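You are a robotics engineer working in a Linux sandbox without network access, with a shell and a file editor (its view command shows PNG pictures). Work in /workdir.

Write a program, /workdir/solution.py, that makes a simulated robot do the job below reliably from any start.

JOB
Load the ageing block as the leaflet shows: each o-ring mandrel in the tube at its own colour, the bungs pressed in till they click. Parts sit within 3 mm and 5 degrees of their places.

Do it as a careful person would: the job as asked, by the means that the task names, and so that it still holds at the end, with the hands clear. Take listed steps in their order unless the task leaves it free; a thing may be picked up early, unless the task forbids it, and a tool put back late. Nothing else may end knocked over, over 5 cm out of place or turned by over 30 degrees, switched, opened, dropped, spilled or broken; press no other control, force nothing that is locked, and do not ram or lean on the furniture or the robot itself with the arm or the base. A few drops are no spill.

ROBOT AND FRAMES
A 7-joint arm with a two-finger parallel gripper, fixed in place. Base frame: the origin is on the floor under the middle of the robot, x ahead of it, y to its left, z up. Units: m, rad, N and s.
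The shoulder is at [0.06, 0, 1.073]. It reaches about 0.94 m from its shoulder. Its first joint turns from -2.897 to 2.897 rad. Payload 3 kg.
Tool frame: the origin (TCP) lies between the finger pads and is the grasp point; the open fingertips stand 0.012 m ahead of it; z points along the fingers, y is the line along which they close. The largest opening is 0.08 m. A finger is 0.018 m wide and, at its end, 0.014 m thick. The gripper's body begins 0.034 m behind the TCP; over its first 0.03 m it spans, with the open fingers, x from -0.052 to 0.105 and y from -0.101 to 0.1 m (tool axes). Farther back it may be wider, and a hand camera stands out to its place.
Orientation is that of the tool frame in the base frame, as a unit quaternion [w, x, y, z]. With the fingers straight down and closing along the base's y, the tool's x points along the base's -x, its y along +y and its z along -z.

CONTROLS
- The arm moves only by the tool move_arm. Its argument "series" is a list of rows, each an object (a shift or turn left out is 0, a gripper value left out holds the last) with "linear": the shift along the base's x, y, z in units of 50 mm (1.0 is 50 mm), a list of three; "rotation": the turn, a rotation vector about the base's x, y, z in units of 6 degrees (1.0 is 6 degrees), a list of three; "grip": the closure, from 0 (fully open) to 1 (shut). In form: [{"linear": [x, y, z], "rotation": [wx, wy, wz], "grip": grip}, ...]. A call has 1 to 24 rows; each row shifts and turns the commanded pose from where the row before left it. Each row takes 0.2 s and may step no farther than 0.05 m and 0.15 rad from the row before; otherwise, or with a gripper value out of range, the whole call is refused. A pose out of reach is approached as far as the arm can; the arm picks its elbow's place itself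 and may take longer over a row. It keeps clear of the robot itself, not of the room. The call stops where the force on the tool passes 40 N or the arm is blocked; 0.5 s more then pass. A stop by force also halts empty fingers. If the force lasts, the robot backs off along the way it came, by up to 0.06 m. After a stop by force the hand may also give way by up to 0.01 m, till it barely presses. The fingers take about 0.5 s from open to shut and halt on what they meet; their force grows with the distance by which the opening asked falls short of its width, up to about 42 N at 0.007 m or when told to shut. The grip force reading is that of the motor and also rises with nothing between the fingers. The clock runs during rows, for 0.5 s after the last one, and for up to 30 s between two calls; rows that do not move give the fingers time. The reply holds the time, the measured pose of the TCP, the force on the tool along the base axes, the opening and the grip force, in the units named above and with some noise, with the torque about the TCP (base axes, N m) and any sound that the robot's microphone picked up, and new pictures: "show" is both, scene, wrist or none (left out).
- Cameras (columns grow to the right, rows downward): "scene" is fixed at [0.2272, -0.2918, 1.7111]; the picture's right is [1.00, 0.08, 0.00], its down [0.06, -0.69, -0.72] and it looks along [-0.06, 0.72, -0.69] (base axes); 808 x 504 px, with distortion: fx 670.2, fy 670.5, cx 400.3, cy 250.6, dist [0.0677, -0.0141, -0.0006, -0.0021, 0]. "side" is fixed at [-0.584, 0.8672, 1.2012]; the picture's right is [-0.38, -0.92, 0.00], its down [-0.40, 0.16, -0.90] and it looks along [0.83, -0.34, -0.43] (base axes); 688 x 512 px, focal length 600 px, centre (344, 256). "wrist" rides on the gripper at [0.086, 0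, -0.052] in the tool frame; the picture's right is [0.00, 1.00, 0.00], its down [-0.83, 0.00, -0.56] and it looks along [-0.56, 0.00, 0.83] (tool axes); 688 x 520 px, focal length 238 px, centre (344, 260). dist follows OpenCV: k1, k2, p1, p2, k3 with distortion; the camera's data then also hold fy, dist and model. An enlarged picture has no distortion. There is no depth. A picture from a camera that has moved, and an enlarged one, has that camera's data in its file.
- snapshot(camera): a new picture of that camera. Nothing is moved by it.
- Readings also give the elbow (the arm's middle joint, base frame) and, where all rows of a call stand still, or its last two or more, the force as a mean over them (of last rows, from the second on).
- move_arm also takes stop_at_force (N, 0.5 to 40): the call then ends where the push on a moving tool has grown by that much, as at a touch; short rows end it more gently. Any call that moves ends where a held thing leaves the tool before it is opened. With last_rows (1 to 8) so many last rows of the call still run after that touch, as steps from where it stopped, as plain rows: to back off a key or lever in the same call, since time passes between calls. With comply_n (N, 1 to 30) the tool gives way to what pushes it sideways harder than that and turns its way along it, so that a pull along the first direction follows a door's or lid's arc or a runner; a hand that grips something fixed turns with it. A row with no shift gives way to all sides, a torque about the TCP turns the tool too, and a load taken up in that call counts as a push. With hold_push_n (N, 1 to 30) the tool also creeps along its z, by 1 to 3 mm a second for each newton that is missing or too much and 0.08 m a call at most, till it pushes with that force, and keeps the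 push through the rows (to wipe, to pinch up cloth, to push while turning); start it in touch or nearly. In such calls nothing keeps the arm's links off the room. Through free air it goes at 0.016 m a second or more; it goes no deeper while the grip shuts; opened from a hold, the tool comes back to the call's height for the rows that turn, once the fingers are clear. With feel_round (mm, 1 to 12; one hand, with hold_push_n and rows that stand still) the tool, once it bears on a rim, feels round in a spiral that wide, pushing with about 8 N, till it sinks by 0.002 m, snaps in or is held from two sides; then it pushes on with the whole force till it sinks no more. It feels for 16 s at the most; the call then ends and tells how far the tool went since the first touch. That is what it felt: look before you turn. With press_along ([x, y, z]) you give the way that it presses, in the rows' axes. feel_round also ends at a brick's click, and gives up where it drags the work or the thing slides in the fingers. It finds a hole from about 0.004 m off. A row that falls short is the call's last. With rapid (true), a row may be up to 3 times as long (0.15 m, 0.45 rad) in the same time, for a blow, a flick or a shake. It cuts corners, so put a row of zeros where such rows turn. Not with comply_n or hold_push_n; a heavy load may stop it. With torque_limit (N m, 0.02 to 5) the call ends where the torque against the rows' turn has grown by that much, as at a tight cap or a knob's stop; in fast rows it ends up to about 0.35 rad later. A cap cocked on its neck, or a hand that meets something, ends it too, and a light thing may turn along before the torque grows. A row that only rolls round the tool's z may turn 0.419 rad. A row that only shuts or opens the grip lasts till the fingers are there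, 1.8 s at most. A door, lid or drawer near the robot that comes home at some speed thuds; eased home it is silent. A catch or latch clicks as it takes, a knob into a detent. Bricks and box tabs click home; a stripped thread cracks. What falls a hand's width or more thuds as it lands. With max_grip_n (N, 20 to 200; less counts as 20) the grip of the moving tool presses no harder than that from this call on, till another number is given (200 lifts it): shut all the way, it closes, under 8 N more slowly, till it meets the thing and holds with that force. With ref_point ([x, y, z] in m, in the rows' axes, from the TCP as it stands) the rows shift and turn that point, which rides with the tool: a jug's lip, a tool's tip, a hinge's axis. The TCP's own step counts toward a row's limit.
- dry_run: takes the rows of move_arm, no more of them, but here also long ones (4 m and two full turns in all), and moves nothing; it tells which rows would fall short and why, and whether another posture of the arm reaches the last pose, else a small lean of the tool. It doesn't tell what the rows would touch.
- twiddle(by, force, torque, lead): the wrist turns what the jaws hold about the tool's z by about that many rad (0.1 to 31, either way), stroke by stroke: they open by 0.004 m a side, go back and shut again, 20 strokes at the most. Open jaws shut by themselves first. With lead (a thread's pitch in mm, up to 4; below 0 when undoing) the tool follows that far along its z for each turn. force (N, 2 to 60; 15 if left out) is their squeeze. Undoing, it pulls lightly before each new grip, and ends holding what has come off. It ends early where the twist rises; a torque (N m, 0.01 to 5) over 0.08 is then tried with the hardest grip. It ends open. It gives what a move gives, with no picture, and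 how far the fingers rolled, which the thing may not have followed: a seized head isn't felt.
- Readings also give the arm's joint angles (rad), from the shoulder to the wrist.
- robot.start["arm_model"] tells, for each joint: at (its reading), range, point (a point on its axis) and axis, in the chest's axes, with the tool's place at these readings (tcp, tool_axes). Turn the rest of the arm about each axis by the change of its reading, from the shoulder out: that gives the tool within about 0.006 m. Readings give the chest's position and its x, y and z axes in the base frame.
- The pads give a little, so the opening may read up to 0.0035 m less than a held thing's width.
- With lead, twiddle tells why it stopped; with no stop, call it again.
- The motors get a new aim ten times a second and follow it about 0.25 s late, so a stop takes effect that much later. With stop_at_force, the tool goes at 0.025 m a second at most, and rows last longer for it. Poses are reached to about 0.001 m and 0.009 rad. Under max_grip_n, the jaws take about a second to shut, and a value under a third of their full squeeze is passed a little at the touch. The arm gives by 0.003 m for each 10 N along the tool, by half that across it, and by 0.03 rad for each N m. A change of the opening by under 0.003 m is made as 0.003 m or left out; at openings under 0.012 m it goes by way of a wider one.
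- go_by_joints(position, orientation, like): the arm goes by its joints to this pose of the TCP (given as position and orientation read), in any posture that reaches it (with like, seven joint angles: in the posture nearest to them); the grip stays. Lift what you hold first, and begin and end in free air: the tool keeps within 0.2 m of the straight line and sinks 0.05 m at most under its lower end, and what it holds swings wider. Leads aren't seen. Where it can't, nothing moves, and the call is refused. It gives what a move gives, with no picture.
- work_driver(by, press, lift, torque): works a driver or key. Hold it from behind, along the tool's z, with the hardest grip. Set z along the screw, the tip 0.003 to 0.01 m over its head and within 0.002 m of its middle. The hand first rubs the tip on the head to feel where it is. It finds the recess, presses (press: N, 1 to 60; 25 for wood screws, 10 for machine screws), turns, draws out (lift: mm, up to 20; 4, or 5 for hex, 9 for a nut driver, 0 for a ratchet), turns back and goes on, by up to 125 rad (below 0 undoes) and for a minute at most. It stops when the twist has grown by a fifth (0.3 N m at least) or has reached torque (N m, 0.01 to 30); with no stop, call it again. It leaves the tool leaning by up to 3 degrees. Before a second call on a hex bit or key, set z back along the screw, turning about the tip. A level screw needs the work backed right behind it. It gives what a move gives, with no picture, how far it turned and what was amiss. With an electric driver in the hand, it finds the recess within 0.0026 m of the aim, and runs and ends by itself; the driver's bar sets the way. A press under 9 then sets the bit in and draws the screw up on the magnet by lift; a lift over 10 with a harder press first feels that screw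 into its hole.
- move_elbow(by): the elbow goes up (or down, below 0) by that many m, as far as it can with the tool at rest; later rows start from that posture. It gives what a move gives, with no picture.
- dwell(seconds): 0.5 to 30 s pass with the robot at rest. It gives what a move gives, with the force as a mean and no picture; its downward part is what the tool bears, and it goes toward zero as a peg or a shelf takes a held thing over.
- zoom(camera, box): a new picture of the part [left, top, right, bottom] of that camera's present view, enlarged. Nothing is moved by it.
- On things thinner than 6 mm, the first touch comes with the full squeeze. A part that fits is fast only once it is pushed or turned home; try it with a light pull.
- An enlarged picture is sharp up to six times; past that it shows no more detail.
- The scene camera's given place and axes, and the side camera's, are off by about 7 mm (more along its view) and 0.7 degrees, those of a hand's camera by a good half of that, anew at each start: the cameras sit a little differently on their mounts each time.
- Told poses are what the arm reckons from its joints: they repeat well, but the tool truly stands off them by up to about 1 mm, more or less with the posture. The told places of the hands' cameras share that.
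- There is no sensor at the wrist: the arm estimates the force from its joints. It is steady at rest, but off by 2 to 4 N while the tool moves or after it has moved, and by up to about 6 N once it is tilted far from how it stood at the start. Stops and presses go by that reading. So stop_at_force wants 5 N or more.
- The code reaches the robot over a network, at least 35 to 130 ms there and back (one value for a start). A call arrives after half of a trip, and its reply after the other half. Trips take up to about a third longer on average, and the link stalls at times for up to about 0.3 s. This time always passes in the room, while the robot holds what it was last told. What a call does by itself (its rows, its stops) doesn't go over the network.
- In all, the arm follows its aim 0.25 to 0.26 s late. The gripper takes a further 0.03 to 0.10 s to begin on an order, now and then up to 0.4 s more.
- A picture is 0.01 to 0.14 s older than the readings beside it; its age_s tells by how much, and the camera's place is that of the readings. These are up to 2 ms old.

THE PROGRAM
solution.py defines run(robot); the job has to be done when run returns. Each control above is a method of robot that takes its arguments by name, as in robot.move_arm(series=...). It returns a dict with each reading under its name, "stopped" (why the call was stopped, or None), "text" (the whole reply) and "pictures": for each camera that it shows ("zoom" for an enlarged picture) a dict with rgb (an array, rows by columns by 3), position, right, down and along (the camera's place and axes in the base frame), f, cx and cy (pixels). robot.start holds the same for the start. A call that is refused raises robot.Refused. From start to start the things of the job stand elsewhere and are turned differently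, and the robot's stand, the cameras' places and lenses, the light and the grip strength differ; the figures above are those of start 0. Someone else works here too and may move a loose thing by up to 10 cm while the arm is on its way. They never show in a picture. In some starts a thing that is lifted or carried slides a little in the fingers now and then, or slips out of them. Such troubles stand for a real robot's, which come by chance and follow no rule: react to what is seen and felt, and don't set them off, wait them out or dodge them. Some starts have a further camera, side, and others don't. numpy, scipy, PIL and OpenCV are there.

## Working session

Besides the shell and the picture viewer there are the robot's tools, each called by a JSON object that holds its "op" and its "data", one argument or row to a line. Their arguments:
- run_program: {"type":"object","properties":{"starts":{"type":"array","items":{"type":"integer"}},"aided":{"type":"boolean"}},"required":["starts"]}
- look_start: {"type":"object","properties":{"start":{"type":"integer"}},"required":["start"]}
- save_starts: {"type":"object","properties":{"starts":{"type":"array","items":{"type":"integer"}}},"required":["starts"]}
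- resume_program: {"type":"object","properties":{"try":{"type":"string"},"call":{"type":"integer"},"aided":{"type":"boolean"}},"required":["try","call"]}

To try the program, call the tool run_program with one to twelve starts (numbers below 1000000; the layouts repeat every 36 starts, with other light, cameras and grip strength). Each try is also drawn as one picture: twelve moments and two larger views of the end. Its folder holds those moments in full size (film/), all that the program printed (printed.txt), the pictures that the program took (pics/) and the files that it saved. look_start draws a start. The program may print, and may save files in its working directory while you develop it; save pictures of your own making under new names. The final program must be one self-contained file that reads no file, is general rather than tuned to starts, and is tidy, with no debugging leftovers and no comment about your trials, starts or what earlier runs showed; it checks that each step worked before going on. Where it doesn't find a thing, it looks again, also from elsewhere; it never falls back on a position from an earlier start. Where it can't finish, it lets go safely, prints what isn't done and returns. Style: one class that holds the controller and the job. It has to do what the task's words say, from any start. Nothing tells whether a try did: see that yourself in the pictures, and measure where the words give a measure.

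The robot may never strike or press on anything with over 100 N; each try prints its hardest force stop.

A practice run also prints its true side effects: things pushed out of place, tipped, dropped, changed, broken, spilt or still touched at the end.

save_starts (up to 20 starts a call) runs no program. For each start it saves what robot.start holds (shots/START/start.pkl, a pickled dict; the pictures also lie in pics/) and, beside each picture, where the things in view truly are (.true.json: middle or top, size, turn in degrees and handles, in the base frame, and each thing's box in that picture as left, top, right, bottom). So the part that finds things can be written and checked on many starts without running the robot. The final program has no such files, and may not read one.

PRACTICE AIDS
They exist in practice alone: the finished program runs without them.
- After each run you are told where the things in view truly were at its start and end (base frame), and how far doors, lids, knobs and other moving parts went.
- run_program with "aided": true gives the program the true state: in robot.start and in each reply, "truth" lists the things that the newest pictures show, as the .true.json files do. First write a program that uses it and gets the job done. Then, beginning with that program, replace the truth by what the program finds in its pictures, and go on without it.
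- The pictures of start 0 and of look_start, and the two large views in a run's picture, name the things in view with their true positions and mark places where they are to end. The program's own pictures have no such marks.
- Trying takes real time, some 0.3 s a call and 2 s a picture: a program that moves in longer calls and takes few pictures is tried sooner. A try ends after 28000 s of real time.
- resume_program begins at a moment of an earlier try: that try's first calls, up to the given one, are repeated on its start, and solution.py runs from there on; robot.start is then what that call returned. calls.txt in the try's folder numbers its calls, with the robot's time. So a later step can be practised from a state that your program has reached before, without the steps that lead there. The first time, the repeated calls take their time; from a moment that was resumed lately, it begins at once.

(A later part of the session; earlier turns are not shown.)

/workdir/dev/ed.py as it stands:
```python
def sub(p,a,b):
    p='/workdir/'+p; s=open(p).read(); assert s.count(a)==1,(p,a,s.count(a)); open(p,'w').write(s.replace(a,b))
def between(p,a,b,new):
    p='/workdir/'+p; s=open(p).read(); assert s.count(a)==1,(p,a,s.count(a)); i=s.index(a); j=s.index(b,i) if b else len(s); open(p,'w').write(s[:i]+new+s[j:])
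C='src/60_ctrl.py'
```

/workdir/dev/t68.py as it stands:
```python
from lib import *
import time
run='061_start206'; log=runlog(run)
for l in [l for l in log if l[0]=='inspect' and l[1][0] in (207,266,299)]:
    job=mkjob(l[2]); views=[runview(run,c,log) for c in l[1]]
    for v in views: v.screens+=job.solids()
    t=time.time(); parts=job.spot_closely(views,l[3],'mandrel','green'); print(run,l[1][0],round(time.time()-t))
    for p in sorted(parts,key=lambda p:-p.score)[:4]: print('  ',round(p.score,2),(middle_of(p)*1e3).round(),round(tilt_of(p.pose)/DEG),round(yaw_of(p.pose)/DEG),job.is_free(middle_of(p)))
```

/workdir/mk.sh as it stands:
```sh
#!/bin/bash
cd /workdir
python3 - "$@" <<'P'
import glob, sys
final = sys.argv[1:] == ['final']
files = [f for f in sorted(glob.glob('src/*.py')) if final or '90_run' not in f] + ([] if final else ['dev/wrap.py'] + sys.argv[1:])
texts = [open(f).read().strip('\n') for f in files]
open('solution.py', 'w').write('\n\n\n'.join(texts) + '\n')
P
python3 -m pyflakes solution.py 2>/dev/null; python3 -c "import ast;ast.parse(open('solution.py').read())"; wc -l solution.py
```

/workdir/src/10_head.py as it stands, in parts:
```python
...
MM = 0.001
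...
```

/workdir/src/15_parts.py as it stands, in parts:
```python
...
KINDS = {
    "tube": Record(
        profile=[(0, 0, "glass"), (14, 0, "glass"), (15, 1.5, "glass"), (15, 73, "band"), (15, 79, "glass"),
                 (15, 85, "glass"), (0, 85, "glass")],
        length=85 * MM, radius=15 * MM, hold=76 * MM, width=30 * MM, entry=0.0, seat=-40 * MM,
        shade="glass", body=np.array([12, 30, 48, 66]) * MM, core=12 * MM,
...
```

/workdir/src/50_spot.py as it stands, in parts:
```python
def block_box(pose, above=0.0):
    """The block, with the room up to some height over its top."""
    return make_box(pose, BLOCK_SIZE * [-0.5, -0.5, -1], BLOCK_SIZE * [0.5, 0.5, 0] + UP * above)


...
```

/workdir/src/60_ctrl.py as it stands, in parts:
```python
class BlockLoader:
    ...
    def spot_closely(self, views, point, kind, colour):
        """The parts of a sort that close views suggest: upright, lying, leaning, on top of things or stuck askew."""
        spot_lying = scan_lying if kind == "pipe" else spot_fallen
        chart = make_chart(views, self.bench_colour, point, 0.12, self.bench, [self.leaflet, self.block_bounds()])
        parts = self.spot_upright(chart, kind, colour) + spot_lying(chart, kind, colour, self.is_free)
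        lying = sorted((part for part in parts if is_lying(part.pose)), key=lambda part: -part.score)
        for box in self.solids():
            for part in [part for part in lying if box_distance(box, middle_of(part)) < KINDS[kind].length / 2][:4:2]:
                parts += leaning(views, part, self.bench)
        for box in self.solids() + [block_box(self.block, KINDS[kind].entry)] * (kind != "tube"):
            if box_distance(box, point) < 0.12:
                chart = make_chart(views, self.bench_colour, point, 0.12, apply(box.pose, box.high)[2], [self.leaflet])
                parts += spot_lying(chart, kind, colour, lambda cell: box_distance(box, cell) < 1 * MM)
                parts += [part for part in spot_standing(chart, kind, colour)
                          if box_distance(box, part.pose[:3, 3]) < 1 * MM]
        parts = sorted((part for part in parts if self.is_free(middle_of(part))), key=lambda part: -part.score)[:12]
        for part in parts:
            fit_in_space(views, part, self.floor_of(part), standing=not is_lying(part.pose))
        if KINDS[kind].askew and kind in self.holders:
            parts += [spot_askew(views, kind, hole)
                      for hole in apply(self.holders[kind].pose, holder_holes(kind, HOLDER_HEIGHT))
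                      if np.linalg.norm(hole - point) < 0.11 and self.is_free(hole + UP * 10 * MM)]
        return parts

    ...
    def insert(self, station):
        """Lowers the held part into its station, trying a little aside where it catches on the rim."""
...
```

```bash
cd /workdir && python3 - <<'P'
import sys; sys.path.insert(0,'dev')
from ed import *
sub(C,'''[block_box(self.block, KINDS[kind].entry)] * (kind != "tube"):''','''[block_box(self.block, KINDS[kind].entry - 4 * MM)] * (kind != "tube"):''')
sub(C,'''"""The parts of a sort that close views suggest: upright, lying, leaning, on top of things or stuck askew."""''',
'''"""The parts of a sort that close views suggest: upright, lying, leaning, on things or rims, or stuck askew."""''')
P
cd dev && python3 t68.py && cat mkresume.py && python3 mkresume.py 061_start206 8
```

```text
061_start206 207 4
   0.66 [533. 288. 837.] 90 86 True
   0.42 [533. 289. 837.] 90 -94 True
   0.2 [536. 309. 858.] 0 0 True
   0.18 [535. 302. 858.] 180 90 True
061_start206 266 4
   0.66 [533. 288. 837.] 91 85 True
   0.4 [533. 289. 836.] 91 -94 True
   0.22 [532. 278. 858.] 0 0 True
   0.17 [510. 301. 858.] 0 0 True
061_start206 299 4
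   0.67 [533. 288. 837.] 90 86 True
   0.43 [533. 289. 837.] 91 -94 True
   0.2 [536. 309. 858.] 0 0 True
   0.18 [534. 299. 858.] 180 90 True
# mkresume.py RUN INDEX [experiment.py]: solution.py that goes on from the INDEXth load of RUN
import sys,pickle,base64,zlib,subprocess
run,index=sys.argv[1],int(sys.argv[2])
st=[l for l in pickle.load(open(f'/workdir/runs/{run}/log.pkl','rb')) if l[0]=='state'][index]
subprocess.run(['/workdir/mk.sh'])
with open('/workdir/solution.py','a') as f:
    f.write(f"\nSTATE = {base64.b64encode(zlib.compress(pickle.dumps(st[2])))!r}\n")
    if len(sys.argv)>3: f.write(open(sys.argv[3]).read())
print('resume at call',st[1])
2114 solution.py
resume at call 183
```

{"op": "resume_program", "data": {
  "try": "061_start206",
  "call": 183
}}

```text
start 206: the program ran to its end; ended at 791 s after 373 calls; force stops 0; side effects: none; picture: runs/066_start206/film.png
truly, at the start (base frame, m): ageing block middle [0.543, 0.35, 0.757], turned -103.0 degrees; ageing tube middle [0.374, 0.673, 0.772], turned -10.0 degrees; ageing tube middle [0.403, 0.438, 0.772], turned -7.0 degrees; ageing tube middle [0.493, 0.609, 0.776], turned 2.0 degrees; ageing tube middle [0.495, 0.546, 0.776], turned 2.0 degrees; o-ring mandrel middle [0.599, 0.152, 0.762], turned 74.0 degrees; o-ring mandrel middle [0.356, 0.275, 0.762], turned 93.0 degrees; o-ring mandrel middle [0.54, 0.001, 0.762], turned -160.0 degrees; o-ring mandrel middle [0.388, 0.058, 0.762], turned -5.0 degrees; vent pipe middle [0.43, 0.156, 0.766], turned 13.0 degrees; vent pipe middle [0.44, 0.111, 0.766], turned 13.0 degrees; vent pipe middle [0.475, 0.166, 0.766], turned 13.0 degrees; vent pipe middle [0.485, 0.121, 0.766], turned 13.0 degrees; bored bung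 middle [0.392, 0.339, 0.742], turned 76.0 degrees; bored bung middle [0.346, 0.412, 0.742], turned -149.0 degrees; bored bung middle [0.428, 0.264, 0.742], turned 168.0 degrees
truly, at the end (base frame, m): ageing block middle [0.543, 0.35, 0.757], turned -103.0 degrees; ageing tube middle [0.532, 0.264, 0.787], turned 33.0 degrees; ageing tube middle [0.558, 0.375, 0.787], turned 48.0 degrees; ageing tube middle [0.545, 0.321, 0.787], turned 72.0 degrees; ageing tube middle [0.572, 0.431, 0.787], turned -6.0 degrees; o-ring mandrel middle [0.572, 0.431, 0.781], turned 67.0 degrees; o-ring mandrel middle [0.558, 0.375, 0.781], turned 120.0 degrees; o-ring mandrel middle [0.545, 0.321, 0.781], turned -58.0 degrees; o-ring mandrel middle [0.531, 0.264, 0.781], turned -4.0 degrees; vent pipe middle [0.571, 0.432, 0.856], turned -29.0 degrees; vent pipe middle [0.558, 0.376, 0.856], turned -5.0 degrees; vent pipe middle [0.545, 0.321, 0.856], turned -30.0 degrees; vent pipe middle [0.532, 0.265, 0.856], turned -5.0 degrees; bored bung middle [0.545, 0.321, 0.83], turned 162.0 degrees; bored bung middle [0.572, 0.431, 0.83], turned -96.0 degrees; bored bung middle [0.532, 0.264, 0.83], turned -57.0 degrees
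[0] Setback: no mandrel is to be seen.
[55] Setback: the mandrel isn't where it was.
[281] Setback: the pipe slipped out of the fingers.
loaded 16 clicked 4 calls 371 real 709
```

```bash
cd /workdir && sed -n 1,200p dev/wrap.py | head -130; head -60 runs/066_start206/detail.txt | cut -c1-200
```

```text
import pickle, time, traceback
np.set_printoptions(precision=1, suppress=True, linewidth=200)
LOG = []
LINES = []
MUTE = []
DROP = {}
LIMIT = [9]
def say(*a):
    LINES.append(" ".join(str(x) for x in a))

class Proxy:
    def __init__(s, robot):
        s._r = robot; s.start = robot.start; s.Refused = robot.Refused; s.n = 0; s.texts = []; s.truth = robot.start.get("truth"); s.t = 0; s.fmax = 0
    def __getattr__(s, name):
        f = getattr(s._r, name)
        def g(**k):
            r = f(**k); s.n += 1
            if r.get("truth"): s.truth = r["truth"]
            s.t = r.get("t", s.t); s.fmax = max(s.fmax, r.get("force", [0, 0, 0])[2])
            s.texts.append(f"#{s.n} {name} { {a: (len(b) if a == 'series' else b) for a, b in k.items()} } " + " | ".join(f"{a}={r[a]}" for a in r if a not in ("text", "pictures", "truth", "chest position", "chest axes", "elbow", "moment", "orientation") and r[a] is not None and not a.startswith("joints allow")))
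            if name == "dry_run": s.texts.append(r["text"])
            if r.get("heard"): say("   heard", r["heard"], "call", s.n)
            if r.get("stopped") and "as much as was asked" not in r["stopped"]: say("   STOP", s.n, r["stopped"][:150])
            return r
        return g

def _wrapfit(name):
    f = globals()[name]
    def g(view, *a, **k):
        import copy
        a0 = copy.deepcopy(a)
        pose, sup = f(view, *a, **k)
        if MUTE: return pose, sup
        LOG.append((name, view.call, view.tool, view.opening, view.mount, None, a0, k, pose, sup))
        if name == "fit_held":
            G = np.linalg.inv(view.tool) @ pose; L = [0, 0, KINDS[a[0].kind].length]
            say(f"   held#{view.call} {sup:.2f} dfoot", (G - a[1])[:3, 3] * 1e3, "dtop", (apply(G, L) - apply(a[1], L)) * 1e3)
        elif name == "fit_resting":
            L = [0, 0, KINDS[a[0].kind].length]
            say(f"   {a[0].kind}#{view.call} {sup:.2f} dfoot", (pose - a0[0].pose)[:3, 3] * 1e3, "dtop", (apply(pose, L) - apply(a0[0].pose, L)) * 1e3)
        else:
            say(f"   block#{view.call} {sup:.2f} d", (pose - a0[0])[:3, 3] * 1e3)
        return pose, sup
    globals()[name] = g
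for _n in ("fit_held", "fit_resting", "fit_block"): _wrapfit(_n)

_askew = spot_askew
def spot_askew(views, kind, entry):
    t = time.time(); p = _askew(views, kind, entry)
    LOG.append(("askew", [v.call for v in views], kind, None, entry))
    say("   askew", kind, round(p.score, 2), "foot-entry", (p.pose[:3, 3] - entry) * 1e3, "tilt", round(tilt_of(p.pose) / DEG), "middle", middle_of(p) * 1e3, "s", round(time.time() - t, 1))
    return p

class Probe(BlockLoader):
    def tag(s, v):
        v.call = s.robot.n; v.mount = s.mount; LOG.append(("view", v.call, v.tool, v.opening)); return v
    def look(s): return s.tag(super().look())
    def zoom(s, *a): return s.tag(super().zoom(*a))
    def read_bench(s, views):
        LOG.append(("read_bench", [v.call for v in views], pickle.loads(pickle.dumps({k: v for k, v in vars(s).items() if k != "robot"})), s.robot.truth))
        super().read_bench(views)
        say("bench", list(s.holders), " ".join(f"{(p.colour or p.kind)[:3]}{'' if p.pose[2,2]>.9 else '~'}:{p.score:.2f}" for p in s.parts if p.station is None), "call", s.robot.n)
        for p in [p for p in s.leads if (p.kind, p.colour) in s.missing() and s.is_free(middle_of(p))][:4]: say("   lead", p.kind, round(p.score, 2), middle_of(p) * 1e3, "tilt", round(tilt_of(p.pose) / DEG), "yaw", round(yaw_of(p.pose) / DEG))
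    def choose_grasp(s, kind, station):
        t = time.time(); part, hold, op = super().choose_grasp(kind, station); tool = part.pose @ hold
        say(f"{kind} {station} tilt {round(tilt_of(part.pose) / DEG)} call {s.robot.n} t {s.robot.t}: at", (part.pose[:3, 3] * 1e3).round(), "turn", round(wrist_turn(tool) / DEG), "lean", round(np.arcsin(-tool[2, 0]) / DEG), "hold", (hold[:3, 3] * 1e3).round(), "open", round(op * 1e3), "plan s", round(time.time() - t, 1))
        return part, hold, op
    def load(s, attempt, kind, station):
        LOG.append(("state", s.robot.n, pickle.loads(pickle.dumps({k: v for k, v in vars(s).items() if k != "robot"})), kind, station, attempt))
        s.now = (kind, station)
        super().load(attempt, kind, station)
    def persist(s, tries, *a):
        return super().persist(min(tries, LIMIT[0]), *a)
    def approach(s, station):
        s.dropping = DROP.pop(s.now, None)
        return super().approach(station)
    def glide(s, poses, opening=None, from_row=0):
        if getattr(s, "dropping", None) is not None and s.held:
            k, s.dropping = min(s.dropping, len(poses) - 1), None
            w = KINDS[s.held.kind].width; kind = s.held.kind; s.held = None
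            s.follow(poses[:k + 1], w + 8 * MM, k - 1)
            s.lost_at = s.tool[:3, 3]; say("DROPPED at", s.lost_at * 1e3)
            raise RuntimeError(f"the {kind} was dropped for the test")
        super().glide(poses, opening, from_row)
    def note(s, reply):
        if getattr(s, "robot", None) is not None and s.robot.texts and s.robot.texts[-1].split()[1] == "move_elbow": say("   elbow", np.round(s.joints, 2), "->", np.round(reply["joint angles"], 2))
        s.force = np.array(reply["force"])
        return super().note(reply)
    def inspect(s, point):
        n = s.robot.n; t = time.time(); st = pickle.loads(pickle.dumps({k: v for k, v in vars(s).items() if k != "robot"}))
        say("inspect", point * 1e3, "missing", s.missing()); MUTE.append(1)
        try: r = super().inspect(point)
        finally: MUTE.pop()
        LOG.append(("inspect", [l[1] for l in LOG if l[0] == "view" and l[1] > n], st, point, s.robot.truth))
        say("   ->", r, "calls", n, s.robot.n, "s", round(time.time() - t))
        return r
    def adopt(s, candidates):
        n = len(s.parts); super().adopt(candidates)
        if MUTE:
            for p in s.parts[n:]: say("   found", p.kind, p.colour, round(p.score, 2), middle_of(p) * 1e3, "tilt", round(tilt_of(p.pose) / DEG), "yaw", round(yaw_of(p.pose) / DEG))
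    def insert(s, station):
        r = super().insert(station)
        kind = s.held.kind
        say("   in: turn", round(wrist_turn(s.tool) / DEG), "foot-seat", ((s.tool @ s.grip)[:3, 3] - s.seat(kind, station)) * 1e3, "w", s.opening)
        return r
    def put_down(s):
        say("put down call", s.robot.n); super().put_down(); p = s.parts[-1]; say("   rest", p.pose[:3, 3] * 1e3, "tilt", round(tilt_of(p.pose) / DEG))
    def check_upright(s):
        g = s.grip; n = len(LOG)
        try: super().check_upright()
        finally: say("   upright?", " ".join(f"{l[-1]:.2f}/{tilt_of(l[-2]) / DEG:.0f}" for l in LOG[n:] if l[0] == "fit_held"))
    def is_seated(s, view, kind, station):
        r = super().is_seated(view, kind, station)
        if not r: say("   not seated", kind, station)
        return r
    def push(s, *a):
        say("   pushed: from", round(((s.tool @ s.grip)[2, 3] - s.seat("bung", 0)[2]) * 1e3, 1), s.force.round())
        super().push(*a)
        say("   pushed", max(a[0]), "foot z", round(((s.tool @ s.grip)[2, 3] - s.seat("bung", 0)[2]) * 1e3, 1), "turn", round(wrist_turn(s.tool) / DEG), "snapped", s.snapped, "Fmax", s.robot.fmax); s.robot.fmax = 0

def print(*a):
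    say("!!", *a); NOTES.append(f"[{PROXY.n}] " + " ".join(str(x) for x in a))
NOTES = []
STATE = None
EXPERIMENT = lambda job: job.do_job()

def run(robot):
    global PROXY
!! Setback: no mandrel is to be seen.
   block#2 0.91 d [-0.4  0.1  0. ]
   mandrel#3 0.18 dfoot [0.9 2.3 1. ] dtop [0.9 2.3 1. ]
   not seated mandrel 3
   block#5 0.73 d [0.4 0.1 0. ]
   mandrel#6 0.12 dfoot [2.3 2.6 1.1] dtop [2.3 2.6 1.1]
   not seated mandrel 3
   block#9 0.93 d [-0.8  0.1  0. ]
   mandrel#10 0.22 dfoot [ 1.7 -1.6  0. ] dtop [ 1.7 -1.6  0. ]
   not seated mandrel 3
   block#20 0.92 d [ 0.  -0.2  0. ]
bench ['tube', 'pipe'] bun:0.89 bun:0.87 bun:0.86 bun:0.86 pip:0.62 pip:0.60 pip:0.59 pip:0.59 call 22
inspect [533.  265.6 730. ] missing [('mandrel', 'green')]
   found mandrel green 0.67 [533.1 288.2 836.9] tilt 90 yaw 85
   -> True calls 22 30 s 15
mandrel 3 tilt 90 call 31 t 310.3: at [531. 256. 837.] turn 37 lean 5 hold [-8.  3. 42.] open 34 plan s 13.0
   mandrel#34 0.64 dfoot [-0.5 -0.2  0.1] dtop [-0.  -0.2 -0.2]
   mandrel#39 0.54 dfoot [ 0.1 -0.3 -0.3] dtop [-0.1 -0.2 -0.2]
put down call 40
   held#43 0.12 dfoot [ 0.  -0.  -0.1] dtop [ 0.  -0.  -0.1]
   held#43 0.18 dfoot [-14.3  -0.1   2. ] dtop [-14.3  -0.1   2. ]
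   held#43 0.16 dfoot [-3.6 -0.  -2.6] dtop [-3.1 -0.   5.4]
   held#43 0.31 dfoot [-14.3  -0.1 -12. ] dtop [-6.4 -0.1 18.8]
   held#46 0.31 dfoot [-0.  -0.  -0.1] dtop [-0.  -0.  -0.1]
   held#46 0.38 dfoot [-11.8  -0.1   7.4] dtop [-11.8  -0.1   7.4]
   held#46 0.31 dfoot [-1.4 -0.   1.7] dtop [-1.3 -0.   1.8]
   held#46 0.36 dfoot [-12.1  -0.    6.8] dtop [-11.1  -0.    8.6]
   rest [508.2   1.7 742.1] tilt 91
mandrel 3 tilt 91 call 52 t 352.0: at [508.   2. 742.] turn 0 lean -39 hold [-6.  0. 64.] open 30 plan s 0.5
   mandrel#55 0.31 dfoot [-4.2 -1.   0.1] dtop [-7.8 20.  -0.1]
!! Setback: the mandrel isn't where it was.
   block#57 0.92 d [ 0.7 -0.   0. ]
   mandrel#58 0.14 dfoot [ 1.6  0.7 -0. ] dtop [ 1.6  0.7 -0. ]
   not seated mandrel 3
   block#60 0.85 d [ 0.2 -0.   0. ]
   mandrel#61 0.12 dfoot [-1.8  1.8  1. ] dtop [-1.8  1.8  1. ]
   not seated mandrel 3
   block#64 0.96 d [-0.4 -0.   0. ]
   mandrel#65 0.15 dfoot [ 1.  -1.1  0.1] dtop [ 1.  -1.1  0.1]
   not seated mandrel 3
   elbow [ 0.9 -0.5  0.4  2.6  0.2  1.  -0.2] -> [ 0.9 -0.5  0.4  2.6  0.2  1.  -0.2]
   elbow [ 0.8  0.3  0.4  1.8 -0.1  1.1  0.1] -> [ 0.8  0.3  0.4  1.8 -0.1  1.1  0.1]
   block#77 0.92 d [ 0.3 -0.   0. ]
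bench ['tube', 'pipe'] bun:0.88 bun:0.88 bun:0.87 bun:0.86 pip:0.58 pip:0.56 pip:0.56 pip:0.53 call 79
   lead mandrel 0.58 [511.1   3.4 741.5] tilt 91 yaw 18
   lead mandrel 0.39 [512.6   3.4 741.5] tilt 91 yaw -162
   lead mandrel 0.27 [533.6  12.4 762. ] tilt 0 yaw 0
   lead mandrel 0.25 [511.1   6.4 762. ] tilt 180 yaw 10
inspect [540.2   1.7 730. ] missing [('mandrel', 'green')]
   found mandrel green 0.65 [511.3   3.4 740.9] tilt 91 yaw 19
   -> True calls 79 87 s 13
mandrel 3 tilt 91 call 89 t 410.7: at [481.  -7. 742.] turn 18 lean 0 hold [-3.  0. 59.] open 30 plan s 3.5
   mandrel#92 0.64 dfoot [ 0.3 -0.1  0. ] dtop [ 0.4 -0.3 -0.2]
   mandrel#96 0.55 dfoot [-0.2 -0.1 -0. ] dtop [-0.3  0.4  0.5]
put down call 97
   held#100 0.53 dfoot [-0.   0.3 -0.2] dtop [-0.   0.3 -0.2]
   held#100 0.54 dfoot [ 0.7  0.2 -0.8] dtop [ 0.7  0.2 -0.8]
   held#100 0.54 dfoot [-0.2  0.3  0.2] dtop [-0.2  0.3 -1.2]
   held#100 0.54 dfoot [-0.1  0.3  0.2] dtop [-0.1  0.3 -1.2]
   rest [508.2   1.7 742.1] tilt 91
```

```bash
cd /workdir && ./mk.sh
```

```text
2114 solution.py
```

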